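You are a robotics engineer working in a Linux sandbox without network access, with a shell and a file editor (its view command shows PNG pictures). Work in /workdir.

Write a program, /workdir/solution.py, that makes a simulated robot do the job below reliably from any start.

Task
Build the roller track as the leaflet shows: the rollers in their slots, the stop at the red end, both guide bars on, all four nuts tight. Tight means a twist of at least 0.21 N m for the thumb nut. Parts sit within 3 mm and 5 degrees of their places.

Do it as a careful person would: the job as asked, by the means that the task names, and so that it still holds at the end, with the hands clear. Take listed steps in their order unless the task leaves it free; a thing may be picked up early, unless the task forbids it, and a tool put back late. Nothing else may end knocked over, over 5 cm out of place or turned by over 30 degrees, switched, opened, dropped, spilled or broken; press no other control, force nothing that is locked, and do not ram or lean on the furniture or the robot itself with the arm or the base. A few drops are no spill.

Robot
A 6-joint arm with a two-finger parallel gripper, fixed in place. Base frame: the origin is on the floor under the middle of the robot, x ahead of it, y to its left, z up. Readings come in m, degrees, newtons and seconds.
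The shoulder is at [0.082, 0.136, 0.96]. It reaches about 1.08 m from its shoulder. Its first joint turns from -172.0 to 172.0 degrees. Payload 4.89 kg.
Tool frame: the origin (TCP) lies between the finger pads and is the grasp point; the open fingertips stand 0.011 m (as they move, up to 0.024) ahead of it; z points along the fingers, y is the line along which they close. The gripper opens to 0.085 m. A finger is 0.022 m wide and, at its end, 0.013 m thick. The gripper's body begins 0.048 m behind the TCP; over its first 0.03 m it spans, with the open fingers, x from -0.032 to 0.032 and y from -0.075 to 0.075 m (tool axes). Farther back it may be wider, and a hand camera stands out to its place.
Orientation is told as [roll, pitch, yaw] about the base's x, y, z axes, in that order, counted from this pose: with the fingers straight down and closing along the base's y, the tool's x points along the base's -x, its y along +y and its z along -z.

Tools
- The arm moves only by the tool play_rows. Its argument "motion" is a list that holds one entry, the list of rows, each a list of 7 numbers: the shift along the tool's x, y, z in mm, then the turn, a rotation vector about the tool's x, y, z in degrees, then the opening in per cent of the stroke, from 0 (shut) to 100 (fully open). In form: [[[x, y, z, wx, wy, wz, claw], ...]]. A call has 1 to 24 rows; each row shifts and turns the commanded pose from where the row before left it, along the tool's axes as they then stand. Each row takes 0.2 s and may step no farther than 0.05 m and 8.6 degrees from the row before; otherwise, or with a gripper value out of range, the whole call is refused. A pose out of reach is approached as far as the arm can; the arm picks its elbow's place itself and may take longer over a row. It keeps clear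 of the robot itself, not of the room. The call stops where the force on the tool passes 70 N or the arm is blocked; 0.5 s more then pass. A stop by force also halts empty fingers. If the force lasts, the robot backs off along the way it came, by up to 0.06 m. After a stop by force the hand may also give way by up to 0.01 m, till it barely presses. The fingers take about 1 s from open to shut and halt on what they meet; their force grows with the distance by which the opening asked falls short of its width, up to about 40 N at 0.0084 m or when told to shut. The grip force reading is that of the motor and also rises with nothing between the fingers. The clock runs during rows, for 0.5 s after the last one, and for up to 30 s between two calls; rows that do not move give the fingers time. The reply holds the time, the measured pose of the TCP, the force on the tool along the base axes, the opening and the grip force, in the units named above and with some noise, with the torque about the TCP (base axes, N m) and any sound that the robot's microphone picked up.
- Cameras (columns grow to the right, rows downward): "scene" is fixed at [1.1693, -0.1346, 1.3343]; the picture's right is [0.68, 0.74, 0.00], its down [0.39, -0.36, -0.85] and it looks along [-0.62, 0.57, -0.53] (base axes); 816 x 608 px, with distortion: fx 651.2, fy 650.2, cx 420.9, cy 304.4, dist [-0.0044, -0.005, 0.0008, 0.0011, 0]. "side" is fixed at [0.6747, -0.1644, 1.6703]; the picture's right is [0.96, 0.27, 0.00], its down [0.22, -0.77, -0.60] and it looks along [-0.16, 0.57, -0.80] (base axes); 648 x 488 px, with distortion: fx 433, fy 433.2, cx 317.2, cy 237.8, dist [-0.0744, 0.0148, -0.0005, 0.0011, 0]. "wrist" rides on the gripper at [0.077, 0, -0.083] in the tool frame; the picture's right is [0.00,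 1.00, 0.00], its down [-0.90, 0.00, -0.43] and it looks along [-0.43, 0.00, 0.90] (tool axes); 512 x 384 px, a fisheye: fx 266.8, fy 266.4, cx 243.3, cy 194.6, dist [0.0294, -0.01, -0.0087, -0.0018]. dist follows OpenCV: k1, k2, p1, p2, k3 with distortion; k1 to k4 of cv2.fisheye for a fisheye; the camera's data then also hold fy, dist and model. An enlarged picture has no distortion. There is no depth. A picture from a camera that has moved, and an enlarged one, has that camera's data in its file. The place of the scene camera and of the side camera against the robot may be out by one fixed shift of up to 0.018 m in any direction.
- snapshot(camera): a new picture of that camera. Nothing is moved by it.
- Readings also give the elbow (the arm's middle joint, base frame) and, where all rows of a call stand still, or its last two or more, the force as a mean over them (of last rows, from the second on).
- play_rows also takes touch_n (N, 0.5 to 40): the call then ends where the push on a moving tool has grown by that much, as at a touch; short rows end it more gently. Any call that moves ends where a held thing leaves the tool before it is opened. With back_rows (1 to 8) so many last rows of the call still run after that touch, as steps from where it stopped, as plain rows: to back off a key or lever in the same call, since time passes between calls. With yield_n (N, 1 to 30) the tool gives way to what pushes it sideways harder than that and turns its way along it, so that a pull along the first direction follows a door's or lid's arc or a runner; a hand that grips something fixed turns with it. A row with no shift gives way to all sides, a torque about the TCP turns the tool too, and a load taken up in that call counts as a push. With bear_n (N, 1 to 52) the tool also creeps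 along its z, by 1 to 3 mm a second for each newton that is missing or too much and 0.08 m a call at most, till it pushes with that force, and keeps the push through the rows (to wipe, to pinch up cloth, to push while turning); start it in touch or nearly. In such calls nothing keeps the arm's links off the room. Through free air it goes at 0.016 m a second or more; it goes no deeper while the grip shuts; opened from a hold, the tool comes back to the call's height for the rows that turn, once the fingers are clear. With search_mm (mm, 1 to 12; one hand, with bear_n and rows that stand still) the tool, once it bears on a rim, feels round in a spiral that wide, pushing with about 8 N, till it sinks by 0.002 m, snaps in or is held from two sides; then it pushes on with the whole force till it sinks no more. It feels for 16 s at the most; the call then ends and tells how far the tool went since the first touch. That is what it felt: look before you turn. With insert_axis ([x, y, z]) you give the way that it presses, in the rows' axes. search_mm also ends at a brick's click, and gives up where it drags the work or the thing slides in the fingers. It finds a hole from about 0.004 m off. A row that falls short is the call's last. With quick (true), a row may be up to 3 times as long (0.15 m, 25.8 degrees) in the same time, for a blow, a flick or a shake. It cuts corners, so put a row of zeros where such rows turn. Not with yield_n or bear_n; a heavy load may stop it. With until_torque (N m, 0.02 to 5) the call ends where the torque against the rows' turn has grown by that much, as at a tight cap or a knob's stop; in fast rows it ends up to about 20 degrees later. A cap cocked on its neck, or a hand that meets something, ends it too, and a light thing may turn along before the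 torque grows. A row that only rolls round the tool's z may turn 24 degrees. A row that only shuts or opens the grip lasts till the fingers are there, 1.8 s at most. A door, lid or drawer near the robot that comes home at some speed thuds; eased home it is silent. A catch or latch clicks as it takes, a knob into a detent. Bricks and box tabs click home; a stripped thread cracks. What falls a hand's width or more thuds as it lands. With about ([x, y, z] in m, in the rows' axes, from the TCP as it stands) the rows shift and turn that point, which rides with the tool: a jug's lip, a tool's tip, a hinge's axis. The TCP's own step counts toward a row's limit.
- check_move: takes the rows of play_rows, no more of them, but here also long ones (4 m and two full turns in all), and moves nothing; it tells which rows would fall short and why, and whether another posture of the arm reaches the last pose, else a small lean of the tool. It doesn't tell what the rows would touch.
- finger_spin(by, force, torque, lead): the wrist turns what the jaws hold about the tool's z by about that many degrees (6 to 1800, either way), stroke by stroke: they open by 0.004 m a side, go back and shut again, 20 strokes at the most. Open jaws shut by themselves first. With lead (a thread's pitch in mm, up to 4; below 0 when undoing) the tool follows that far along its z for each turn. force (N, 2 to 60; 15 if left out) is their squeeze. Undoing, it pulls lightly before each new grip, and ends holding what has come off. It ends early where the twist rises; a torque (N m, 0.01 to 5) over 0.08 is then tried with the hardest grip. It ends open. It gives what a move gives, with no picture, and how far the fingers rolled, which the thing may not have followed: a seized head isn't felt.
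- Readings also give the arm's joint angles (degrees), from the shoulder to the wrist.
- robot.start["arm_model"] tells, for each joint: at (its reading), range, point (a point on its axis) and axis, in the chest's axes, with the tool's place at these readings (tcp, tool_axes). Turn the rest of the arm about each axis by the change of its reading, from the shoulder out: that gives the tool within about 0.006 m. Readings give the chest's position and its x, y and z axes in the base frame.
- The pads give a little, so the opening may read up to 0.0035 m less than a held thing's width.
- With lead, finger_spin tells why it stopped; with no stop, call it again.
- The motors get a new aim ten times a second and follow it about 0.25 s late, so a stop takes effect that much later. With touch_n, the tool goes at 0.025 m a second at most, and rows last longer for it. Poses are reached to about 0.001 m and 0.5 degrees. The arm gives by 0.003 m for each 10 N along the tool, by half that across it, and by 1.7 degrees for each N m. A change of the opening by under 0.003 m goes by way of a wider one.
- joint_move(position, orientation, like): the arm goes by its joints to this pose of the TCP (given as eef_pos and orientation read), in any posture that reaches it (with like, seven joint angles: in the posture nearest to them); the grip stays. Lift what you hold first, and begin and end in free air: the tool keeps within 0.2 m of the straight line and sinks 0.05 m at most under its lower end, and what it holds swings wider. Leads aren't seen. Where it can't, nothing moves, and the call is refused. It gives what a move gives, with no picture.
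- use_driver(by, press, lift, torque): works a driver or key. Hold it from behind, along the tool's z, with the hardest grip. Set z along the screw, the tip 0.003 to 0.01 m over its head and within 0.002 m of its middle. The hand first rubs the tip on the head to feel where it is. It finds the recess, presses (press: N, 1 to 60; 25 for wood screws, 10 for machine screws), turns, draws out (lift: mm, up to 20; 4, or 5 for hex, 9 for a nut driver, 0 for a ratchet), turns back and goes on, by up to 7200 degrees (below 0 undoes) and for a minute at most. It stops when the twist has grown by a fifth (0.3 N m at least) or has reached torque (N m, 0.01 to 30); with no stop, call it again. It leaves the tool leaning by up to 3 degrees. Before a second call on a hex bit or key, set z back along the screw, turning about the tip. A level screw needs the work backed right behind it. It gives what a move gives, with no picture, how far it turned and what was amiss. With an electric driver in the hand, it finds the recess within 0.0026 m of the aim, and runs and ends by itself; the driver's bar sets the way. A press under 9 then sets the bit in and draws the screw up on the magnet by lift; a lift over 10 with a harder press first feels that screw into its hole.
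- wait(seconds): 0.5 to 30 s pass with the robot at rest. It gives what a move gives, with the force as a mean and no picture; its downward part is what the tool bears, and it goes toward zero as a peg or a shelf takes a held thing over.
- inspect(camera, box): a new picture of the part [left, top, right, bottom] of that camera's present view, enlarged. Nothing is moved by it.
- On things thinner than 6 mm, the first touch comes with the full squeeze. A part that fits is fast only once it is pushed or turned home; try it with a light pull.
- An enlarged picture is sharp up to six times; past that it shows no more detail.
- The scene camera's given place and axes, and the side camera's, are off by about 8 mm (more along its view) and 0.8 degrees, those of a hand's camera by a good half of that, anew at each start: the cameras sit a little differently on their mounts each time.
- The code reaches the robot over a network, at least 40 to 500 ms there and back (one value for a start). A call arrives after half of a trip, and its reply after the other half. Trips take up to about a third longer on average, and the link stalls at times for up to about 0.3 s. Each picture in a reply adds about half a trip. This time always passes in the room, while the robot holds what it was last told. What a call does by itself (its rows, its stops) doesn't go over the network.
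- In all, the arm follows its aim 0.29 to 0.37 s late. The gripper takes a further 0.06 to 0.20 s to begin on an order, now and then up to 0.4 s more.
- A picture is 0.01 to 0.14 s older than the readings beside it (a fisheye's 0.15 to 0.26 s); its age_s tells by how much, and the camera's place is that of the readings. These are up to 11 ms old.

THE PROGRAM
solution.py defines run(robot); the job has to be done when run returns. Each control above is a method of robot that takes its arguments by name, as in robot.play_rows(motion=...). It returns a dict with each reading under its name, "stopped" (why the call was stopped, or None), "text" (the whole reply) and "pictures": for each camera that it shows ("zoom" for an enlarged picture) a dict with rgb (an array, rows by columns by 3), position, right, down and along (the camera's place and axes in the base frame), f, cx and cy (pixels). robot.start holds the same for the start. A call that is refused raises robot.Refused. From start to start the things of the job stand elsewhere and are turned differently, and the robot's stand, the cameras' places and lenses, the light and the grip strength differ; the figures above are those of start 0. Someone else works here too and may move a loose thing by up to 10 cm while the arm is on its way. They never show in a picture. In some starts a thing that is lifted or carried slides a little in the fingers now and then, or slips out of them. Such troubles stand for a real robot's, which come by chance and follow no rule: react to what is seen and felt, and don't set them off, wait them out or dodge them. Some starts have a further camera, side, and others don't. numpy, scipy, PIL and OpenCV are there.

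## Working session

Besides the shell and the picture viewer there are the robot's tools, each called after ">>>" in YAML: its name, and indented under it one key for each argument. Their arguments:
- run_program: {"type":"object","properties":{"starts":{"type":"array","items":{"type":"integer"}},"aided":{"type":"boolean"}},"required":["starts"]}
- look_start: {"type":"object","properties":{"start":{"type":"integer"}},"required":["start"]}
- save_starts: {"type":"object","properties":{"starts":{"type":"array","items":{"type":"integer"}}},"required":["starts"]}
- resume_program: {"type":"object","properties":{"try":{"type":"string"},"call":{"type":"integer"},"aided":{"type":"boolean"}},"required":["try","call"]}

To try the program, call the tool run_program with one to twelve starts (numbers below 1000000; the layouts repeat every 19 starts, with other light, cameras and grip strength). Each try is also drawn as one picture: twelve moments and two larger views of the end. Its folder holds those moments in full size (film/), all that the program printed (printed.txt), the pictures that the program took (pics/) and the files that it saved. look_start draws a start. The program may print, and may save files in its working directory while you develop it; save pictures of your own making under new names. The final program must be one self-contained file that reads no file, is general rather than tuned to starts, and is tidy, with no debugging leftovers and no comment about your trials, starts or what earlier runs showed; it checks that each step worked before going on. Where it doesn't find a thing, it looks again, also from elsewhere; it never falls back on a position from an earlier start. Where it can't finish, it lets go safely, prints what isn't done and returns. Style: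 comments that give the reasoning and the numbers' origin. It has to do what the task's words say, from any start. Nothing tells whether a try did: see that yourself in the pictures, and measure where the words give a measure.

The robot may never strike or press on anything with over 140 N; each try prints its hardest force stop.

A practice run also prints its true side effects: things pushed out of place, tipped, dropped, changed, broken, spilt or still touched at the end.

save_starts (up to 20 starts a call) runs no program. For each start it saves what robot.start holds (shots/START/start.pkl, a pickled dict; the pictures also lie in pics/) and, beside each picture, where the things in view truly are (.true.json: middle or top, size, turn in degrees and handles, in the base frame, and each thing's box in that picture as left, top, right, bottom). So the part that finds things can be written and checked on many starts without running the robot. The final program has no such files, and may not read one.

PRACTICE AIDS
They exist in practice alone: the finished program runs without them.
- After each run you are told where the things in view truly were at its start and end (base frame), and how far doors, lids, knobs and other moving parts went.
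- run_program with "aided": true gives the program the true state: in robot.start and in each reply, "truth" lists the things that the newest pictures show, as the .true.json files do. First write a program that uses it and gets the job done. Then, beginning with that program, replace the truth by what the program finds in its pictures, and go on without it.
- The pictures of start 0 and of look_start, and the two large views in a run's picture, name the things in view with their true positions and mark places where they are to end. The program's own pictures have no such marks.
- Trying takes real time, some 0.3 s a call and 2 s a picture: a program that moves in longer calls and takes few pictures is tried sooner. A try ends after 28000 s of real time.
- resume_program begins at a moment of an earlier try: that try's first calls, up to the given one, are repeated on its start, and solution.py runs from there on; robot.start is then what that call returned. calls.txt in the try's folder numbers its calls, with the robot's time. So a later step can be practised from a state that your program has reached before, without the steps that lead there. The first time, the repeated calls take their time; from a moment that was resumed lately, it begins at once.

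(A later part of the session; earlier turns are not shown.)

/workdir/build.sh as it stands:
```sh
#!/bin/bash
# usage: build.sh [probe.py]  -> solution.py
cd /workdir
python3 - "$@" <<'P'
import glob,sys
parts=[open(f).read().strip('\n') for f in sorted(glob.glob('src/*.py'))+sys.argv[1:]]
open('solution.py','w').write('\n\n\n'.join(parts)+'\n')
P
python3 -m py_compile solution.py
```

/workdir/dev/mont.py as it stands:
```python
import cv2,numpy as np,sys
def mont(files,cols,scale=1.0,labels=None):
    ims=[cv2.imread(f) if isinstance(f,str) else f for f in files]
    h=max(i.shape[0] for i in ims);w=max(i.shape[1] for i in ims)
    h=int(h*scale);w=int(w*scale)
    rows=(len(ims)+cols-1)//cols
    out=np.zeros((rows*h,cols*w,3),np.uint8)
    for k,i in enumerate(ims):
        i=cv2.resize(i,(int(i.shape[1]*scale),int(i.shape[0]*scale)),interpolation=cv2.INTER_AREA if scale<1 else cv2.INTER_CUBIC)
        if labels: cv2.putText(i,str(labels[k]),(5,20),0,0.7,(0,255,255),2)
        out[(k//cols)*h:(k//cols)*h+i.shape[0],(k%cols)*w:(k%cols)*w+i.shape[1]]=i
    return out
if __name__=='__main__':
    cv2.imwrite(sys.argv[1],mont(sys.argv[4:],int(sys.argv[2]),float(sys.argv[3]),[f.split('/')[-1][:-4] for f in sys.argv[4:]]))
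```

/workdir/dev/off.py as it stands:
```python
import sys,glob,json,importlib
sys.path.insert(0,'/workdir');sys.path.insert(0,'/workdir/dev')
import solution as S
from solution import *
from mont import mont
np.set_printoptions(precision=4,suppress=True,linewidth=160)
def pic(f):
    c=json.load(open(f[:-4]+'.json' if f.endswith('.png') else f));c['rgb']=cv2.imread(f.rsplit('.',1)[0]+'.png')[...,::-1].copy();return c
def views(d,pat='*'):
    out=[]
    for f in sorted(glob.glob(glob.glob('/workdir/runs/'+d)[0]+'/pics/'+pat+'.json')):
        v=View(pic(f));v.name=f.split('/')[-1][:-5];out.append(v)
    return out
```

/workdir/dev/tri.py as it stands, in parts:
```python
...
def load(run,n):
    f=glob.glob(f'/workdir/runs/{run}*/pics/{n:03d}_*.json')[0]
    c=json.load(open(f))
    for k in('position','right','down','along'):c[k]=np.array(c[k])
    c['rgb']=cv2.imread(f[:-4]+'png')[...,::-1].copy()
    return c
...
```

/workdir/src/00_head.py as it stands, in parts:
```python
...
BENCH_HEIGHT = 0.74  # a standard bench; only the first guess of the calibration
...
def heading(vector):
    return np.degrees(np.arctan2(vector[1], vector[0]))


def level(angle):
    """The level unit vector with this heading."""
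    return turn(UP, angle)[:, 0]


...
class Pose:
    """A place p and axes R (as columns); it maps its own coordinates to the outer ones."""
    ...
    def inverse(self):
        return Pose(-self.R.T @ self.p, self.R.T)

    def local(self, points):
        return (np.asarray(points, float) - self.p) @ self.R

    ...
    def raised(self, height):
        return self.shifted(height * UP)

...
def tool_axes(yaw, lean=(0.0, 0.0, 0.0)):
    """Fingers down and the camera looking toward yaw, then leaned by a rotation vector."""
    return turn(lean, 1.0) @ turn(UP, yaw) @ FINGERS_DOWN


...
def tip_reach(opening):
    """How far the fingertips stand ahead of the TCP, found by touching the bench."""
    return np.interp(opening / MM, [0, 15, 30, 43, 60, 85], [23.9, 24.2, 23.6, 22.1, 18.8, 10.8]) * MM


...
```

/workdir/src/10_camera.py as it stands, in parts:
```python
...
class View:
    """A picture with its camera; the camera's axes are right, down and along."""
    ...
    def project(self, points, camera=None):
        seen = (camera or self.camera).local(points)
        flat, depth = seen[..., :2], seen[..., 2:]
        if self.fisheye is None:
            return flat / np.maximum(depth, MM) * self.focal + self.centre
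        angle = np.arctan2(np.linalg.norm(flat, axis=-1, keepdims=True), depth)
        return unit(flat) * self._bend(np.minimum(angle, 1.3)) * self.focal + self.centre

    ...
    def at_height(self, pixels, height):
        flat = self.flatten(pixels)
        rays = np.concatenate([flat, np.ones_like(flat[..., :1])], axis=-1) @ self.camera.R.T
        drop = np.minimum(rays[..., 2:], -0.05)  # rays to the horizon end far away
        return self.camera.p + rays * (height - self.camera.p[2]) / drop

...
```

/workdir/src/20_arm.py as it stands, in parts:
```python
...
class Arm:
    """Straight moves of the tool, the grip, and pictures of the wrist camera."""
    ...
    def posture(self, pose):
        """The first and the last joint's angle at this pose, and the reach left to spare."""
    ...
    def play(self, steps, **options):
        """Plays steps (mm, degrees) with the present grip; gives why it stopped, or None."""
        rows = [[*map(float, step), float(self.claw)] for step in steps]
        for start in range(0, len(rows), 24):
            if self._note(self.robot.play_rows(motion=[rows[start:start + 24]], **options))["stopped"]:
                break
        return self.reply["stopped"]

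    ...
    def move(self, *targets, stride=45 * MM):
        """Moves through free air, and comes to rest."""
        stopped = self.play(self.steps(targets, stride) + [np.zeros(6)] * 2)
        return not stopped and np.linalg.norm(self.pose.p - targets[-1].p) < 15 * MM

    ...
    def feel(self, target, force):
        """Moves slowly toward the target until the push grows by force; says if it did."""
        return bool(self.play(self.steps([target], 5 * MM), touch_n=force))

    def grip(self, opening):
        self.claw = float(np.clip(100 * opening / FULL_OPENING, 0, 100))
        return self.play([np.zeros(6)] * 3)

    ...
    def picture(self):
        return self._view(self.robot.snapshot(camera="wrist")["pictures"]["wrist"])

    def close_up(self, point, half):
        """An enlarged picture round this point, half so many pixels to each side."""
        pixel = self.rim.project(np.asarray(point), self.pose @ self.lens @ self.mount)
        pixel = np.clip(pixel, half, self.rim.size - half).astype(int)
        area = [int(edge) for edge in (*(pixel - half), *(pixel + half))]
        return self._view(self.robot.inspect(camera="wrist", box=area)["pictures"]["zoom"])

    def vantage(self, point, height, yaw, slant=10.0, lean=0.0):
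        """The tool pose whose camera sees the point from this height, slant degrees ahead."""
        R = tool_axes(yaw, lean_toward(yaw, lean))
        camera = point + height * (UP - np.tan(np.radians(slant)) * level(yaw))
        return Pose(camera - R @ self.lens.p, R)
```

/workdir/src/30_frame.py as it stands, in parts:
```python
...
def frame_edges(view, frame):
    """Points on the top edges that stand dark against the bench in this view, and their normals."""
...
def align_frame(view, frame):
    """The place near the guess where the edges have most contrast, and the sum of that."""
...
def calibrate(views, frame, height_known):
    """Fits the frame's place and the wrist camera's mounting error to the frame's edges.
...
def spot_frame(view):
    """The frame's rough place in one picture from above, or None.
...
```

```bash
cd /workdir && cat > dev/p5.py <<'EOF'
import pickle
def run(robot):
    arm=Arm(robot)
    pickle.dump(robot.start,open('start.pkl','wb'))
    scene=View(robot.start['pictures']['scene'])
    c=scene.colours
    pts=[scene.at_height(np.argwhere(c[k])[:,::-1],BENCH_HEIGHT+0.02) for k in('blue','red','yellow')]
    print([len(p) for p in pts],[np.median(p,0).round(3) for p in pts])
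    hint=np.median(np.vstack(pts[1:]),axis=0)
    yaw=heading(hint-arm.shoulder)
    hint=hint-0.1*level(yaw)
    P=arm.vantage(hint,0.42,yaw,slant=15)
    arm.move(arm.pose.raised(max(0,P.p[2]-arm.pose.p[2])),P)
    F=spot_frame(arm.picture())
    print('F',F.p,heading(F.R[:,0]))
    side=heading(F.R[:,1])
    arm.move(arm.vantage(F.p,0.34,side))
    F=spot_frame(arm.picture())
    print('F',F.p,heading(F.R[:,0]))
    for x,h,yaw,lean in((0.08,0.27,-90,0),(0.0,0.25,-90,-15),(0.1,0.25,0,0),(-0.08,0.25,0,-15),(-0.08,0.27,90,0),(0.0,0.25,90,-15)):
        p=F([x,0,0])
        arm.move(arm.vantage(p,h,side+yaw,slant=5,lean=lean));arm.play([np.zeros(6)])
        arm.picture();arm.close_up(p,135)
    for x,y,yaw in((0.40,0.0,-45),(0.30,0.28,-15),(0,0.2,0),(-0.30,0.28,25),(-0.40,0.0,45)):
        P=arm.vantage(F([x,y,0]),0.36,side+yaw,slant=22)
        print(F.local(P.p).round(3),arm.posture(P)[2].round(3),arm.move(P));arm.picture()
    arm.grip(0)
    P=Pose(F([0.18,0,0.08]),tool_axes(side))
    arm.move(P.raised(0.05),P)
    print(arm.feel(P.raised(-0.04),3),arm.pose.p,arm.force,arm.pose.p[2]-tip_reach(0)-0.032)
    arm.play([np.zeros(6)]*3);print(arm.pose.p,arm.force,arm.reply['text'])
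    arm.move(P.raised(0.1))
EOF
./build.sh dev/p5.py
```

```text
(no output)
```

>>> run_program:
  starts: [0,1,2,3,8,13,16,17]
  aided: true

```text
start 0: the program ran to its end; ended at 79 s after 43 calls; force stops 0; side effects: none; picture: runs/009_start0/film.png
truly, at the start (base frame, m): track roller middle [0.156, 0.828, 0.756], turned -33.0 degrees; track roller middle [0.198, 0.745, 0.766], turned -58.0 degrees; track roller middle [0.227, 0.697, 0.766], turned -58.0 degrees; track roller middle [0.257, 0.649, 0.766], turned -58.0 degrees; track roller middle [0.62, 0.251, 0.766], turned -44.0 degrees; track roller middle [0.661, 0.213, 0.766], turned -44.0 degrees; track roller middle [0.701, 0.174, 0.766], turned -44.0 degrees; track roller middle [0.851, 0.16, 0.752], turned -45.0 degrees; end stop middle [0.392, 0.952, 0.761], turned -160.0 degrees; guide bar middle [0.56, 0.616, 0.748], turned -46.0 degrees; guide bar middle [0.576, 0.534, 0.748], turned -46.0 degrees; thumb nut middle [0.789, 0.366, 0.749], turned -119.0 degrees; thumb nut middle [0.805, 0.295, 0.749], turned -49.0 degrees; thumb nut middle [0.785, 0.46, 0.749], turned 136.0 degrees; thumb nut middle [0.94, 0.514, 0.749], turned -5.0 degrees; roller holder middle [0.681, 0.193, 0.755], turned -44.0 degrees
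truly, at the end (base frame, m): track roller middle [0.156, 0.828, 0.756], turned -33.0 degrees; track roller middle [0.198, 0.745, 0.766], turned -58.0 degrees; track roller middle [0.227, 0.697, 0.766], turned -58.0 degrees; track roller middle [0.257, 0.649, 0.766], turned -58.0 degrees; track roller middle [0.62, 0.251, 0.766], turned -44.0 degrees; track roller middle [0.661, 0.213, 0.766], turned -44.0 degrees; track roller middle [0.701, 0.174, 0.766], turned -44.0 degrees; track roller middle [0.851, 0.16, 0.752], turned -45.0 degrees; end stop middle [0.392, 0.952, 0.761], turned -160.0 degrees; guide bar middle [0.56, 0.616, 0.748], turned -46.0 degrees; guide bar middle [0.576, 0.534, 0.748], turned -46.0 degrees; thumb nut middle [0.789, 0.366, 0.749], turned -119.0 degrees; thumb nut middle [0.805, 0.295, 0.749], turned -49.0 degrees; thumb nut middle [0.785, 0.46, 0.749], turned 136.0 degrees; thumb nut middle [0.94, 0.514, 0.749], turned -5.0 degrees; roller holder middle [0.681, 0.193, 0.755], turned -44.0 degrees
[15050, 3705, 4087] [array([0.654, 0.218, 0.76 ]), array([0.588, 0.319, 0.76 ]), array([0.624, 0.527, 0.76 ])]
F [0.45481946 0.45417879 0.74      ] -45.27344482760582
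F [0.45334934 0.44856766 0.74      ] -44.35053011167124
[ 0.351 -0.047  0.276] 0.217 True
[0.281 0.215 0.276] 0.022 True
[-0.001  0.132  0.276] 0.133 True
[-0.272  0.218  0.276] 0.002 True
[-0.353 -0.049  0.276] 0.187 True
True [0.5822 0.3221 0.7959] [ 0.5 -0.5  0.7] 0.74
[0.5822 0.3221 0.796 ] [ 0.31 -0.03  0.35] time_s: 77.0
eef_pos: [0.5822, 0.3221, 0.796]
orientation: [0.3, 0.3, 44.5]
contact_force: [-0.4, -0.4, 0.3]
mean force: [0.31, -0.03, 0.35]
ft_torque: [0.02, -0.03, 0.0]
grip_width: 0.0
finger_force: 30.3
joint angles: [19.0, 32.3, 0.0, 103.5, 135.3, 89.9, -25.5]
elbow: [0.2725, 0.0794, 1.3205]
joints allow a turn about the tool's z of: [200.0, -150.0]
chest position: [-0.0002, 0.0001, 0.9601]
chest axes: [[1.0, 0.0, 0.0], [0.0, 1.0, 0.0], [0.0, 0.0, 1.0]]

start 1: the program ran to its end; ended at 77 s after 43 calls; force stops 0; side effects: none; picture: runs/009_start1/film.png
truly, at the start (base frame, m): track roller middle [0.179, 0.706, 0.756], turned -81.0 degrees; track roller middle [0.289, 0.677, 0.766], turned -42.0 degrees; track roller middle [0.33, 0.64, 0.766], turned -42.0 degrees; track roller middle [0.372, 0.602, 0.766], turned -42.0 degrees; track roller middle [0.711, 0.271, 0.766], turned -46.0 degrees; track roller middle [0.75, 0.231, 0.766], turned -46.0 degrees; track roller middle [0.79, 0.191, 0.766], turned -46.0 degrees; track roller middle [0.926, 0.143, 0.752], turned 123.0 degrees; end stop middle [0.475, 0.886, 0.761], turned 64.0 degrees; guide bar middle [0.706, 0.561, 0.748], turned -44.0 degrees; guide bar middle [0.643, 0.566, 0.748], turned -45.0 degrees; thumb nut middle [0.844, 0.369, 0.749], turned 45.0 degrees; thumb nut middle [0.878, 0.311, 0.749], turned -122.0 degrees; thumb nut middle [1.003,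 0.482, 0.749], turned -88.0 degrees; thumb nut middle [0.955, 0.451, 0.749], turned 131.0 degrees; roller holder middle [0.31, 0.659, 0.755], turned -42.0 degrees
truly, at the end (base frame, m): track roller middle [0.179, 0.706, 0.756], turned -81.0 degrees; track roller middle [0.289, 0.677, 0.766], turned -42.0 degrees; track roller middle [0.33, 0.64, 0.766], turned -42.0 degrees; track roller middle [0.372, 0.602, 0.766], turned -42.0 degrees; track roller middle [0.711, 0.271, 0.766], turned -46.0 degrees; track roller middle [0.75, 0.231, 0.766], turned -46.0 degrees; track roller middle [0.79, 0.191, 0.766], turned -46.0 degrees; track roller middle [0.926, 0.143, 0.752], turned 123.0 degrees; end stop middle [0.475, 0.886, 0.761], turned 64.0 degrees; guide bar middle [0.706, 0.561, 0.748], turned -44.0 degrees; guide bar middle [0.643, 0.566, 0.748], turned -45.0 degrees; thumb nut middle [0.844, 0.369, 0.749], turned 45.0 degrees; thumb nut middle [0.878, 0.311, 0.749], turned -122.0 degrees; thumb nut middle [1.003, 0.482, 0.749], turned -88.0 degrees; thumb nut middle [0.955, 0.451, 0.749], turned 131.0 degrees; roller holder middle [0.77, 0.211, 0.755], turned -46.0 degrees
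[14037, 4398, 6273] [array([0.741, 0.241, 0.76 ]), array([0.632, 0.333, 0.76 ]), array([0.752, 0.481, 0.76 ])]
F [0.52958829 0.45147958 0.74      ] -45.643670949105086
F [0.52539495 0.44868461 0.74      ] -44.806459926490035
[ 0.351 -0.047  0.276] 0.157 True
[0.282 0.215 0.276] -0.037 False
[-0.001  0.132  0.276] 0.086 True
[-0.272  0.218  0.276] -0.029 False
[-0.353 -0.049  0.276] 0.17 True
True [0.6541 0.3236 0.7959] [-1.1 -0.3  1.4] 0.74
[0.6541 0.3236 0.7959] [-0.09 -0.04  0.  ] time_s: 75.2
eef_pos: [0.6541, 0.3236, 0.7959]
orientation: [-0.1, -0.2, 44.6]
contact_force: [-0.3, 0.1, 0.6]
mean force: [-0.09, -0.04, 0.0]
ft_torque: [0.0, -0.02, 0.03]
grip_width: 0.0002
finger_force: 15.9
joint angles: [17.2, 38.5, 0.0, 92.1, 130.8, 90.0, -27.5]
elbow: [0.3123, 0.0872, 1.294]
joints allow a turn about the tool's z of: [200.0, -140.0]
chest position: [-0.0001, -0.0001, 0.96]
chest axes: [[1.0, 0.0, 0.0], [0.0, 1.0, 0.0], [0.0, 0.0, 1.0]]

start 2: the program ran to its end; ended at 80 s after 43 calls; force stops 0; side effects: none; picture: runs/009_start2/film.png
truly, at the start (base frame, m): track roller middle [0.119, 0.794, 0.752], turned 144.0 degrees; track roller middle [0.186, 0.702, 0.766], turned -49.0 degrees; track roller middle [0.223, 0.66, 0.766], turned -49.0 degrees; track roller middle [0.281, 0.577, 0.752], turned -40.0 degrees; track roller middle [0.681, 0.241, 0.766], turned -43.0 degrees; track roller middle [0.722, 0.203, 0.766], turned -43.0 degrees; track roller middle [0.763, 0.165, 0.766], turned -43.0 degrees; track roller middle [0.804, 0.127, 0.766], turned -43.0 degrees; end stop middle [0.446, 0.847, 0.761], turned -16.0 degrees; guide bar middle [0.599, 0.61, 0.748], turned 139.0 degrees; guide bar middle [0.532, 0.552, 0.748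], turned -50.0 degrees; thumb nut middle [0.709, 0.372, 0.749], turned -108.0 degrees; thumb nut middle [0.848, 0.347, 0.749], turned -178.0 degrees; thumb nut middle [0.78, 0.427, 0.749], turned -30.0 degrees; thumb nut middle [0.907, 0.226, 0.749], turned -130.0 degrees; roller holder middle [0.204, 0.681, 0.755], turned -49.0 degrees
truly, at the end (base frame, m): track roller middle [0.119, 0.794, 0.752], turned 144.0 degrees; track roller middle [0.186, 0.702, 0.766], turned -49.0 degrees; track roller middle [0.223, 0.66, 0.766], turned -49.0 degrees; track roller middle [0.281, 0.577, 0.752], turned -40.0 degrees; track roller middle [0.681, 0.241, 0.766], turned -43.0 degrees; track roller middle [0.722, 0.203, 0.766], turned -43.0 degrees; track roller middle [0.763, 0.165, 0.766], turned -43.0 degrees; track roller middle [0.804, 0.127, 0.766], turned -43.0 degrees; end stop middle [0.446, 0.847, 0.761], turned -16.0 degrees; guide bar middle [0.599, 0.61, 0.748], turned 139.0 degrees; guide bar middle [0.532, 0.552, 0.748], turned -50.0 degrees; thumb nut middle [0.709, 0.372, 0.749], turned -108.0 degrees; thumb nut middle [0.848, 0.347, 0.749], turned -178.0 degrees; thumb nut middle [0.78, 0.427, 0.749], turned -30.0 degrees; thumb nut middle [0.907, 0.226, 0.749], turned -130.0 degrees; roller holder middle [0.743, 0.184, 0.755], turned -43.0 degrees
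[17004, 4959, 4528] [array([0.75 , 0.184, 0.76 ]), array([0.6  , 0.303, 0.76 ]), array([0.645, 0.517, 0.76 ])]
F [0.46273345 0.45058368 0.74      ] -47.94929655233559
F [0.4569885  0.44123508 0.74      ] -44.348815510783695
[ 0.349 -0.045  0.276] 0.216 True
[0.278 0.215 0.276] 0.023 True
[-0.005  0.132  0.276] 0.136 True
[-0.275  0.216  0.276] 0.008 True
[-0.355 -0.051  0.276] 0.194 True
True [0.5853 0.3151 0.7958] [-0.1  0.   0.5] 0.7398999999999999
[0.5853 0.3152 0.7958] [0.21 0.15 0.22] time_s: 77.8
eef_pos: [0.5853, 0.3152, 0.7958]
orientation: [0.2, 0.1, 42.2]
contact_force: [0.3, -0.4, 1.5]
mean force: [0.21, 0.15, 0.22]
ft_torque: [-0.02, 0.0, 0.03]
grip_width: 0.0
finger_force: 29.0
joint angles: [18.2, 32.1, 0.0, 103.9, 135.8, 89.8, -23.9]
elbow: [0.2726, 0.0791, 1.3208]
joints allow a turn about the tool's z of: [190.0, -150.0]
chest position: [0.0, 0.0001, 0.9599]
chest axes: [[1.0, 0.0, 0.0], [0.0, 1.0, 0.0], [0.0, 0.0, 1.0]]

start 3: the program ran to its end; ended at 79 s after 43 calls; force stops 0; side effects: none; picture: runs/009_start3/film.png
truly, at the start (base frame, m): track roller middle [0.18, 0.873, 0.752], turned -34.0 degrees; track roller middle [0.197, 0.75, 0.766], turned -45.0 degrees; track roller middle [0.237, 0.711, 0.766], turned -45.0 degrees; track roller middle [0.276, 0.671, 0.766], turned -45.0 degrees; track roller middle [0.693, 0.255, 0.766], turned -37.0 degrees; track roller middle [0.738, 0.222, 0.766], turned -37.0 degrees; track roller middle [0.783, 0.188, 0.766], turned -37.0 degrees; track roller middle [0.827, 0.154, 0.766], turned -37.0 degrees; end stop middle [0.417, 0.849, 0.761], turned 29.0 degrees; guide bar middle [0.655, 0.644, 0.748], turned -41.0 degrees; guide bar middle [0.61, 0.56, 0.748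], turned -45.0 degrees; thumb nut middle [0.778, 0.385, 0.749], turned -137.0 degrees; thumb nut middle [0.861, 0.328, 0.749], turned -127.0 degrees; thumb nut middle [0.705, 0.377, 0.749], turned -58.0 degrees; thumb nut middle [0.834, 0.447, 0.749], turned -6.0 degrees; roller holder middle [0.76, 0.205, 0.755], turned -37.0 degrees
truly, at the end (base frame, m): track roller middle [0.18, 0.873, 0.752], turned -34.0 degrees; track roller middle [0.197, 0.75, 0.766], turned -45.0 degrees; track roller middle [0.237, 0.711, 0.766], turned -45.0 degrees; track roller middle [0.276, 0.671, 0.766], turned -45.0 degrees; track roller middle [0.693, 0.255, 0.766], turned -37.0 degrees; track roller middle [0.738, 0.222, 0.766], turned -37.0 degrees; track roller middle [0.783, 0.188, 0.766], turned -37.0 degrees; track roller middle [0.827, 0.154, 0.766], turned -37.0 degrees; end stop middle [0.417, 0.849, 0.761], turned 29.0 degrees; guide bar middle [0.655, 0.644, 0.748], turned -41.0 degrees; guide bar middle [0.61, 0.56, 0.748], turned -45.0 degrees; thumb nut middle [0.778, 0.385, 0.749], turned -137.0 degrees; thumb nut middle [0.861, 0.328, 0.749], turned -127.0 degrees; thumb nut middle [0.705, 0.377, 0.749], turned -58.0 degrees; thumb nut middle [0.834, 0.447, 0.749], turned -6.0 degrees; roller holder middle [0.76, 0.205, 0.755], turned -37.0 degrees
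[13741, 3798, 6130] [array([0.737, 0.232, 0.76 ]), array([0.614, 0.361, 0.76 ]), array([0.699, 0.535, 0.76 ])]
F [0.50378435 0.49131048 0.74      ] -45.25809374097358
F [0.49263861 0.47906845 0.74      ] -44.85640390062077
[ 0.351 -0.048  0.276] 0.179 True
[0.281 0.214 0.276] -0.022 False
[-0.001  0.131  0.276] 0.088 True
[-0.272  0.217  0.276] -0.04 False
[-0.352 -0.049  0.276] 0.151 True
True [0.6204 0.3527 0.7957] [-0.2  0.1  0.2] 0.7397999999999999
[0.6217 0.3533 0.7959] [0.11 0.14 0.09] time_s: 76.6
eef_pos: [0.6217, 0.3533, 0.7959]
orientation: [0.1, -0.2, 44.6]
contact_force: [1.1, 0.4, -0.2]
mean force: [0.11, 0.14, 0.09]
ft_torque: [-0.01, 0.01, 0.02]
grip_width: 0.0001
finger_force: 32.4
joint angles: [20.4, 37.1, 0.0, 94.6, 131.9, 89.8, -24.2]
elbow: [0.3004, 0.0959, 1.3001]
joints allow a turn about the tool's z of: [200.0, -150.0]
chest position: [0.0001, 0.0, 0.9599]
chest axes: [[1.0, 0.0, 0.0], [0.0, 1.0, 0.0], [0.0, 0.0, 1.0]]

start 8: the program ran to its end; ended at 62 s after 43 calls; force stops 0; side effects: none; picture: runs/009_start8/film.png
truly, at the start (base frame, m): track roller middle [0.088, 0.68, 0.766], turned -48.0 degrees; track roller middle [0.126, 0.638, 0.766], turned -48.0 degrees; track roller middle [0.163, 0.597, 0.766], turned -48.0 degrees; track roller middle [0.301, 0.484, 0.757], turned 5.0 degrees; track roller middle [0.538, 0.183, 0.766], turned -46.0 degrees; track roller middle [0.577, 0.143, 0.766], turned -46.0 degrees; track roller middle [0.616, 0.103, 0.766], turned -46.0 degrees; track roller middle [0.713, 0.055, 0.752], turned -57.0 degrees; end stop middle [0.393, 0.775, 0.761], turned -47.0 degrees; guide bar middle [0.521, 0.552, 0.748], turned -50.0 degrees; guide bar middle [0.461, 0.517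, 0.748], turned -47.0 degrees; thumb nut middle [0.698, 0.26, 0.749], turned 135.0 degrees; thumb nut middle [0.759, 0.358, 0.749], turned 126.0 degrees; thumb nut middle [0.651, 0.335, 0.749], turned -112.0 degrees; thumb nut middle [0.84, 0.236, 0.749], turned 42.0 degrees; roller holder middle [0.597, 0.123, 0.755], turned -46.0 degrees
truly, at the end (base frame, m): track roller middle [0.088, 0.68, 0.766], turned -48.0 degrees; track roller middle [0.126, 0.638, 0.766], turned -48.0 degrees; track roller middle [0.163, 0.597, 0.766], turned -48.0 degrees; track roller middle [0.301, 0.484, 0.757], turned 5.0 degrees; track roller middle [0.538, 0.183, 0.766], turned -46.0 degrees; track roller middle [0.577, 0.143, 0.766], turned -46.0 degrees; track roller middle [0.616, 0.103, 0.766], turned -46.0 degrees; track roller middle [0.713, 0.055, 0.752], turned -57.0 degrees; end stop middle [0.393, 0.775, 0.761], turned -47.0 degrees; guide bar middle [0.521, 0.552, 0.748], turned -50.0 degrees; guide bar middle [0.461, 0.517, 0.748], turned -47.0 degrees; thumb nut middle [0.698, 0.26, 0.749], turned 135.0 degrees; thumb nut middle [0.759, 0.358, 0.749], turned 126.0 degrees; thumb nut middle [0.651, 0.335, 0.749], turned -112.0 degrees; thumb nut middle [0.84, 0.236, 0.749], turned 42.0 degrees; roller holder middle [0.597, 0.123, 0.755], turned -46.0 degrees
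[16459, 2815, 7194] [array([0.518, 0.195, 0.76 ]), array([0.462, 0.673, 0.76 ]), array([ 0.757, -0.009,  0.76 ])]
F [0.3870259  0.36367476 0.74      ] -44.56791893490258
F [0.38651478 0.36513471 0.74      ] -44.669219597411676
[ 0.351 -0.048  0.276] 0.292 True
[0.282 0.214 0.276] 0.114 True
[-0.     0.132  0.276] 0.229 True
[-0.271  0.218  0.276] 0.098 True
[-0.352 -0.049  0.276] 0.266 True
True [0.516  0.2375 0.7961] [0.7 1.3 0.1] 0.7402
[0.5159 0.2375 0.7961] [0.29 0.24 0.44] time_s: 60.3
eef_pos: [0.5159, 0.2375, 0.7961]
orientation: [-0.2, 0.4, 45.5]
contact_force: [-0.6, -0.3, -0.5]
mean force: [0.29, 0.24, 0.44]
ft_torque: [0.0, 0.01, 0.06]
grip_width: 0.0
finger_force: 18.1
joint angles: [12.6, 22.6, 0.0, 120.6, 142.9, 90.4, -32.9]
elbow: [0.219, 0.0409, 1.3532]
joints allow a turn about the tool's z of: [200.0, -140.0]
chest position: [0.0001, -0.0001, 0.96]
chest axes: [[1.0, 0.0, 0.0], [0.0, 1.0, 0.0], [0.0, 0.0, 1.0]]

start 13: the program ran to its end; ended at 71 s after 43 calls; force stops 0; side effects: none; picture: runs/009_start13/film.png
truly, at the start (base frame, m): track roller middle [0.179, 0.799, 0.752], turned 110.0 degrees; track roller middle [0.239, 0.694, 0.766], turned -44.0 degrees; track roller middle [0.279, 0.655, 0.766], turned -44.0 degrees; track roller middle [0.319, 0.616, 0.766], turned -44.0 degrees; track roller middle [0.695, 0.285, 0.766], turned -44.0 degrees; track roller middle [0.736, 0.247, 0.766], turned -44.0 degrees; track roller middle [0.776, 0.208, 0.766], turned -44.0 degrees; track roller middle [0.817, 0.169, 0.766], turned -44.0 degrees; end stop middle [0.339, 0.937, 0.761], turned 76.0 degrees; guide bar middle [0.581, 0.734, 0.748], turned 129.0 degrees; guide bar middle [0.539, 0.666, 0.748],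 turned -49.0 degrees; thumb nut middle [0.747, 0.426, 0.749], turned -144.0 degrees; thumb nut middle [0.849, 0.332, 0.749], turned -117.0 degrees; thumb nut middle [0.808, 0.499, 0.749], turned -176.0 degrees; thumb nut middle [0.813, 0.418, 0.749], turned 53.0 degrees; roller holder middle [0.756, 0.227, 0.755], turned -44.0 degrees
truly, at the end (base frame, m): track roller middle [0.179, 0.799, 0.752], turned 110.0 degrees; track roller middle [0.239, 0.694, 0.766], turned -44.0 degrees; track roller middle [0.279, 0.655, 0.766], turned -44.0 degrees; track roller middle [0.319, 0.616, 0.766], turned -44.0 degrees; track roller middle [0.695, 0.285, 0.766], turned -44.0 degrees; track roller middle [0.736, 0.247, 0.766], turned -44.0 degrees; track roller middle [0.776, 0.208, 0.766], turned -44.0 degrees; track roller middle [0.817, 0.169, 0.766], turned -44.0 degrees; end stop middle [0.339, 0.937, 0.761], turned 76.0 degrees; guide bar middle [0.581, 0.734, 0.748], turned 129.0 degrees; guide bar middle [0.539, 0.666, 0.748], turned -49.0 degrees; thumb nut middle [0.747, 0.426, 0.749], turned -144.0 degrees; thumb nut middle [0.849, 0.332, 0.749], turned -117.0 degrees; thumb nut middle [0.808, 0.499, 0.749], turned -176.0 degrees; thumb nut middle [0.813, 0.418, 0.749], turned 53.0 degrees; roller holder middle [0.756, 0.227, 0.755], turned -44.0 degrees
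[19441, 5057, 4405] [array([0.731, 0.256, 0.76 ]), array([0.612, 0.356, 0.76 ]), array([0.612, 0.625, 0.76 ])]
F [0.49292039 0.47072241 0.74      ] -44.99641668776869
F [0.49178998 0.47081764 0.74      ] -45.12959894677345
[ 0.351 -0.049  0.276] 0.184 True
[0.282 0.213 0.276] -0.016 False
[0.    0.131 0.276] 0.095 True
[-0.271  0.217  0.276] -0.034 False
[-0.351 -0.049  0.276] 0.157 True
True [0.6188 0.344  0.796 ] [ 0.1 -0.7 -0.6] 0.7401
[0.6189 0.344  0.796 ] [-0.21 -0.14  0.27] time_s: 69.2
eef_pos: [0.6189, 0.344, 0.796]
orientation: [0.1, 0.2, 45.2]
contact_force: [-0.1, -0.4, 1.1]
mean force: [-0.21, -0.14, 0.27]
ft_torque: [0.0, 0.01, -0.03]
grip_width: 0.0
finger_force: 31.1
joint angles: [19.8, 36.5, 0.0, 95.7, 132.0, 90.0, -25.4]
elbow: [0.2969, 0.0934, 1.3023]
joints allow a turn about the tool's z of: [200.0, -150.0]
chest position: [-0.0, 0.0001, 0.96]
chest axes: [[1.0, 0.0, 0.0], [0.0, 1.0, 0.0], [0.0, 0.0, 1.0]]

start 16: the program ran to its end; ended at 70 s after 43 calls; force stops 0; side effects: none; picture: runs/009_start16/film.png
truly, at the start (base frame, m): track roller middle [0.088, 0.668, 0.752], turned 142.0 degrees; track roller middle [0.167, 0.592, 0.766], turned -43.0 degrees; track roller middle [0.207, 0.554, 0.766], turned -43.0 degrees; track roller middle [0.248, 0.515, 0.766], turned -43.0 degrees; track roller middle [0.575, 0.148, 0.766], turned -43.0 degrees; track roller middle [0.616, 0.109, 0.766], turned -43.0 degrees; track roller middle [0.657, 0.071, 0.766], turned -43.0 degrees; track roller middle [0.697, 0.032, 0.766], turned -43.0 degrees; end stop middle [0.338, 0.749, 0.761], turned 107.0 degrees; guide bar middle [0.541, 0.486, 0.748], turned -44.0 degrees; guide bar middle [0.507, 0.412, 0.748],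 turned -45.0 degrees; thumb nut middle [0.701, 0.289, 0.749], turned -127.0 degrees; thumb nut middle [0.794, 0.177, 0.749], turned -24.0 degrees; thumb nut middle [0.777, 0.242, 0.749], turned 102.0 degrees; thumb nut middle [0.783, 0.359, 0.749], turned 162.0 degrees; roller holder middle [0.187, 0.573, 0.755], turned -43.0 degrees
truly, at the end (base frame, m): track roller middle [0.088, 0.668, 0.752], turned 142.0 degrees; track roller middle [0.167, 0.592, 0.766], turned -43.0 degrees; track roller middle [0.207, 0.554, 0.766], turned -43.0 degrees; track roller middle [0.248, 0.515, 0.766], turned -43.0 degrees; track roller middle [0.575, 0.148, 0.766], turned -43.0 degrees; track roller middle [0.616, 0.109, 0.766], turned -43.0 degrees; track roller middle [0.657, 0.071, 0.766], turned -43.0 degrees; track roller middle [0.697, 0.032, 0.766], turned -43.0 degrees; end stop middle [0.338, 0.749, 0.761], turned 107.0 degrees; guide bar middle [0.541, 0.486, 0.748], turned -44.0 degrees; guide bar middle [0.507, 0.412, 0.748], turned -45.0 degrees; thumb nut middle [0.701, 0.289, 0.749], turned -127.0 degrees; thumb nut middle [0.794, 0.177, 0.749], turned -24.0 degrees; thumb nut middle [0.777, 0.242, 0.749], turned 102.0 degrees; thumb nut middle [0.783, 0.359, 0.749], turned 162.0 degrees; roller holder middle [0.636, 0.09, 0.755], turned -43.0 degrees
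[18509, 5230, 4019] [array([0.613, 0.139, 0.76 ]), array([0.546, 0.239, 0.76 ]), array([0.615, 0.431, 0.76 ])]
F [0.41916087 0.33574799 0.74      ] -45.35906496368668
F [0.41775151 0.33505004 0.74      ] -45.566710964187955
[ 0.351 -0.048  0.276] 0.272 True
[0.282 0.214 0.276] 0.101 True
[-0.     0.132  0.276] 0.229 True
[-0.271  0.218  0.276] 0.109 True
[-0.352 -0.049  0.276] 0.284 True
True [0.5438 0.2082 0.7958] [0.1 0.3 0.9] 0.7398999999999999
[0.5438 0.2082 0.7958] [ 0.18 -0.04  0.04] time_s: 68.0
eef_pos: [0.5438, 0.2082, 0.7958]
orientation: [0.1, -0.1, 44.6]
contact_force: [0.6, 0.3, -0.1]
mean force: [0.18, -0.04, 0.04]
ft_torque: [0.02, 0.0, 0.01]
grip_width: 0.0
finger_force: 23.9
joint angles: [8.5, 23.7, 0.0, 118.8, 142.6, 89.9, -36.1]
elbow: [0.2273, 0.033, 1.3497]
joints allow a turn about the tool's z of: [210.0, -130.0]
chest position: [0.0001, -0.0, 0.96]
chest axes: [[1.0, 0.0, 0.0], [0.0, 1.0, 0.0], [0.0, 0.0, 1.0]]

start 17: the program ran to its end; ended at 62 s after 43 calls; force stops 0; side effects: none; picture: runs/009_start17/film.png
truly, at the start (base frame, m): track roller middle [0.021, 0.757, 0.752], turned -46.0 degrees; track roller middle [0.09, 0.667, 0.766], turned -45.0 degrees; track roller middle [0.129, 0.627, 0.766], turned -45.0 degrees; track roller middle [0.188, 0.552, 0.752], turned 130.0 degrees; track roller middle [0.508, 0.204, 0.766], turned -38.0 degrees; track roller middle [0.552, 0.17, 0.766], turned -38.0 degrees; track roller middle [0.596, 0.135, 0.766], turned -38.0 degrees; track roller middle [0.711, 0.14, 0.752], turned 139.0 degrees; end stop middle [0.23, 0.826, 0.761], turned 83.0 degrees; guide bar middle [0.554, 0.579, 0.748], turned -44.0 degrees; guide bar middle [0.445, 0.565, 0.748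], turned -39.0 degrees; thumb nut middle [0.691, 0.353, 0.749], turned 112.0 degrees; thumb nut middle [0.704, 0.296, 0.749], turned 128.0 degrees; thumb nut middle [0.78, 0.475, 0.749], turned -35.0 degrees; thumb nut middle [0.825, 0.378, 0.749], turned 176.0 degrees; roller holder middle [0.11, 0.647, 0.755], turned -45.0 degrees
truly, at the end (base frame, m): track roller middle [0.021, 0.757, 0.752], turned -46.0 degrees; track roller middle [0.09, 0.667, 0.766], turned -45.0 degrees; track roller middle [0.129, 0.627, 0.766], turned -45.0 degrees; track roller middle [0.188, 0.552, 0.752], turned 130.0 degrees; track roller middle [0.508, 0.204, 0.766], turned -38.0 degrees; track roller middle [0.552, 0.17, 0.766], turned -38.0 degrees; track roller middle [0.596, 0.135, 0.766], turned -38.0 degrees; track roller middle [0.711, 0.14, 0.752], turned 139.0 degrees; end stop middle [0.23, 0.826, 0.761], turned 83.0 degrees; guide bar middle [0.554, 0.579, 0.748], turned -44.0 degrees; guide bar middle [0.445, 0.565, 0.748], turned -39.0 degrees; thumb nut middle [0.691, 0.353, 0.749], turned 112.0 degrees; thumb nut middle [0.704, 0.296, 0.749], turned 128.0 degrees; thumb nut middle [0.78, 0.475, 0.749], turned -35.0 degrees; thumb nut middle [0.825, 0.378, 0.749], turned 176.0 degrees; roller holder middle [0.574, 0.152, 0.755], turned -38.0 degrees
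[20382, 3593, 7131] [array([-0.073,  0.483,  0.76 ]), array([0.461, 0.299, 0.76 ]), array([0.567, 0.433, 0.76 ])]
F [0.34787441 0.40964688 0.74      ] -45.329400677830556
F [0.34861866 0.40882209 0.74      ] -45.0223744674445
[ 0.351 -0.048  0.276] 0.317 True
[0.282 0.214 0.276] 0.127 True
[-0.     0.132  0.276] 0.221 True
[-0.272  0.218  0.276] 0.071 True
[-0.352 -0.049  0.276] 0.227 True
True [0.4763 0.2822 0.7959] [0.5 0.1 1.7] 0.74
[0.4763 0.2822 0.7959] [0.05 0.18 0.54] time_s: 60.1
eef_pos: [0.4763, 0.2822, 0.7959]
orientation: [-0.1, 0.1, 44.7]
contact_force: [0.2, 0.8, 1.2]
mean force: [0.05, 0.18, 0.54]
ft_torque: [0.0, 0.03, 0.03]
grip_width: 0.0
finger_force: 19.1
joint angles: [18.8, 21.4, 0.0, 122.6, 144.0, 90.1, -26.0]
elbow: [0.2056, 0.0559, 1.3537]
joints allow a turn about the tool's z of: [200.0, -150.0]
chest position: [0.0, -0.0, 0.9602]
chest axes: [[1.0, 0.0, 0.0], [0.0, 1.0, 0.0], [0.0, 0.0, 1.0]]
```

```bash
cd /workdir/dev
cat > t9.py <<'EOF'
from off import *
import time,pickle
class Rb: pass
def prep(i,run='009'):
    r=Rb();r.start=pickle.load(open(f'/workdir/runs/{run}_start{i}/start.pkl','rb'));a=Arm(r)
    W=views(f'{run}_start{i}','*wrist')[1:];Z=views(f'{run}_start{i}','*zoom')
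    for v in W+Z: v.tool=v.stated@a.lens.inverse();v.opening=0.0852
    return a,W,Z
if __name__=='__main__':
  for i in (0,1,2,3,8,13,16,17):
    a,W,Z=prep(i);F=spot_frame(W[1]);print(i,len(W),len(Z))
    for name,V,hk in(('zoom',Z,True),('zoom',Z,False),('fish',W[1:8],True),('fish',W[1:8],False),('zoom024',Z[::2],True),('fish024',W[2:8:2],True)):
        for v in V: v.camera=v.stated
        t=time.time();f,m,k=calibrate(V,F,hk)
        print('  ',name.ljust(8),(f.p*1000).round(2),round(heading(f.R[:,0]),2),round(k,2),(m.p*1000).round(2),Rotation.from_matrix(m.R).as_rotvec(degrees=True).round(2),round(time.time()-t,1))
EOF
python3 t9.py
```

```text
0 13 6
   zoom     [455.45 442.52 740.  ] -44.99 0.89 [-2.6  -4.62 10.36] [ 0.4  -0.32  0.25] 0.8
   zoom     [463.37 443.95 775.29] -44.41 0.88 [ -1.57   4.41 -10.73] [-0.07 -0.25 -0.22] 1.1
   fish     [457.04 443.88 740.  ] -39.93 0.62 [ 27.05 -12.13   3.91] [-1.03 -2.08 -4.69] 1.5
   fish     [457.77 444.95 731.85] -39.69 0.64 [29.29 -4.47 13.04] [ 1.19 -2.06 -5.95] 1.5
   zoom024  [437.95 456.31 740.  ] -42.81 0.44 [  0.52 -18.03  -6.89] [ 0.35 -0.18 -0.58] 0.7
   fish024  [445.01 448.39 740.  ] -44.68 0.93 [-4.53  7.13  8.55] [ 0.48  0.4  -0.01] 0.6
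1 13 6
   zoom     [526.23 442.18 740.  ] -44.91 0.93 [-4.24 -3.88 -1.26] [ 0.17  0.06 -0.18] 0.6
   zoom     [526.26 442.18 740.62] -44.92 0.89 [-4.14 -3.84 -1.7 ] [ 0.15  0.03 -0.18] 0.8
   fish     [526.45 442.15 740.  ] -44.95 0.84 [-3.39 -3.91 -1.75] [ 0.02 -0.07 -0.15] 1.4
   fish     [526.44 442.18 739.31] -44.91 0.85 [-3.35 -3.87 -1.03] [ 0.08 -0.06 -0.19] 1.2
   zoom024  [526.21 442.18 740.  ] -44.92 0.94 [-4.07 -4.32 -1.1 ] [ 0.11  0.02 -0.19] 0.5
   fish024  [526.26 442.28 740.  ] -44.89 0.9 [-3.68 -4.28 -0.01] [ 0.06  0.04 -0.24] 1.0
2 13 6
   zoom     [462.32 447.27 740.  ] -48.19 0.91 [ 6.78 -4.4  -0.97] [ 0.04 -1.    2.75] 1.0
   zoom     [464.66 448.37 736.81] -49.52 0.85 [-4.59  4.39  0.71] [ 2.09 -0.16  3.74] 1.4
   fish     [456.52 456.68 740.  ] -44.98 0.63 [11.6   4.32  7.66] [-0.25  0.02 -0.27] 2.3
   fish     [456.43 457.7  736.09] -44.27 0.64 [11.72  4.49  8.84] [-0.25  0.23 -0.85] 2.1
   zoom024  [459.49 444.02 740.  ] -46.29 0.97 [  8.02  -5.89 -18.11] [ 0.02 -0.36  0.94] 0.5
   fish024  [455.12 457.72 740.  ] -44.2 0.82 [13.44  3.59  4.1 ] [-0.43 -0.28 -0.85] 0.9
3 13 6
   zoom     [492.32 487.02 740.  ] -45.24 0.79 [ 6.61  4.99 -1.73] [ 0.11 -0.2   0.56] 1.8
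   zoom     [492.35 476.93 740.81] -44.92 0.83 [ 0.06 -2.2  -3.28] [ 0.17 -0.29  0.22] 1.7
   fish     [492.65 486.63 740.  ] -45.12 0.69 [7.54 4.51 0.15] [ 0.2  -0.48  0.33] 2.0
   fish     [492.6  486.84 740.52] -44.94 0.62 [ 8.55  4.03 -2.24] [-0.04 -0.57  0.08] 1.9
   zoom024  [477.01 461.73 740.  ] -44.97 0.97 [ 0.71 -2.33 -2.81] [ 0.13 -0.44  0.18] 0.8
   fish024  [494.13 496.72 740.  ] -40.7 0.99 [11.05  8.01  2.36] [ 0.14  1.42 -3.64] 0.7
8 13 6
   zoom     [385.16 371.48 740.  ] -45.04 0.86 [2.63 0.73 3.49] [-0.12  0.52  0.21] 1.1
   zoom     [385.17 371.47 741.31] -45.06 0.88 [2.94 1.14 2.44] [-0.13  0.45  0.19] 1.3
   fish     [385.24 371.37 740.  ] -45.12 0.81 [3.9  0.95 2.85] [-0.23  0.31  0.2 ] 1.9
   fish     [385.24 371.39 739.6 ] -45.11 0.8 [3.84 0.89 3.17] [-0.22  0.33  0.19] 2.0
   zoom024  [386.02 371.89 740.  ] -52.61 0.97 [ 1.03  8.7  -3.8 ] [-0.06 -3.06  6.88] 0.5
   fish024  [385.  371.7 740. ] -45.4 0.78 [5.23 2.34 4.12] [ 0.03 -0.12  0.4 ] 0.8
13 13 6
   zoom     [491.86 477.63 740.  ] -45.01 0.92 [0.75 5.6  0.26] [ 0.3   0.62 -0.19] 0.7
   zoom     [491.86 477.64 740.71] -45.0 0.86 [ 0.77  5.95 -0.42] [ 0.31  0.62 -0.2 ] 0.7
   fish     [491.91 477.75 740.  ] -45.0 0.8 [ 2.22  6.12 -0.4 ] [ 0.24  0.42 -0.23] 1.6
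   fish     [491.9  477.72 739.35] -44.98 0.79 [2.25 6.15 0.21] [ 0.29  0.42 -0.25] 1.5
   zoom024  [491.85 477.64 740.  ] -44.99 0.96 [0.59 5.38 0.46] [ 0.28  0.66 -0.18] 0.3
   fish024  [491.85 477.7  740.  ] -44.86 0.9 [1.52 6.07 1.72] [ 0.35  0.63 -0.34] 0.5
16 13 6
   zoom     [420.62 335.42 740.  ] -44.97 0.85 [-2.78  0.72 -1.46] [ 0.04  0.25 -0.2 ] 0.6
   zoom     [420.65 335.43 741.03] -45.0 0.86 [-3.    1.08 -1.89] [ 0.07  0.28 -0.17] 0.7
   fish     [420.82 335.27 740.  ] -45.02 0.83 [-2.85  0.48 -2.17] [-0.15  0.3  -0.14] 1.4
   fish     [420.84 335.25 740.3 ] -45.04 0.82 [-2.81  0.57 -2.52] [-0.16  0.28 -0.13] 1.3
   zoom024  [420.61 335.42 740.  ] -44.9 0.95 [-3.37  0.54 -0.95] [ 0.04  0.41 -0.22] 0.4
   fish024  [411.38 342.59 740.  ] -37.32 0.89 [ 7.09 12.4   3.64] [ 0.12  3.53 -7.05] 0.5
17 13 6
   zoom     [349.49 406.98 740.  ] -45.09 0.8 [ 1.09 -0.95 10.75] [ 0.49 -0.06 -0.13] 0.8
   zoom     [349.52 406.94 742.48] -45.12 0.79 [1.09 0.06 8.29] [ 0.47 -0.07 -0.1 ] 0.8
   fish     [349.48 407.09 740.  ] -45.06 0.74 [ 1.5  -0.44  9.68] [ 0.38 -0.06 -0.16] 1.5
   fish     [349.6  407.12 741.22] -45.06 0.76 [1.36 0.08 8.68] [ 0.37 -0.05 -0.14] 1.4
   zoom024  [349.58 406.98 740.  ] -45.01 0.98 [ 1.33 -4.11  4.35] [-0.15 -0.57 -0.13] 0.4
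   fish024  [340.09 413.83 740.  ] -37.39 0.84 [11.54  6.11 11.23] [-0.24  2.89 -6.96] 0.7
```

```bash
cd /workdir/dev; cat > t10.py <<'EOF'
from t9 import *
ims=[]
for i in (0,2,17):
    a,W,Z=prep(i);F=spot_frame(W[1])
    for v in Z:
        f,c=align_frame(v,F);im=np.clip(v.rgb[...,::-1]*1.3,0,255).astype(np.uint8)
        for p in v.project(f(frame_edges(v,f)[0])): cv2.circle(im,(int(p[0]+.5),int(p[1]+.5)),2,(0,255,0),-1)
        ims.append(im)
cv2.imwrite('../view/a.png',mont(ims,6,0.55))
EOF
python3 t10.py
```

```text
(no output)
```

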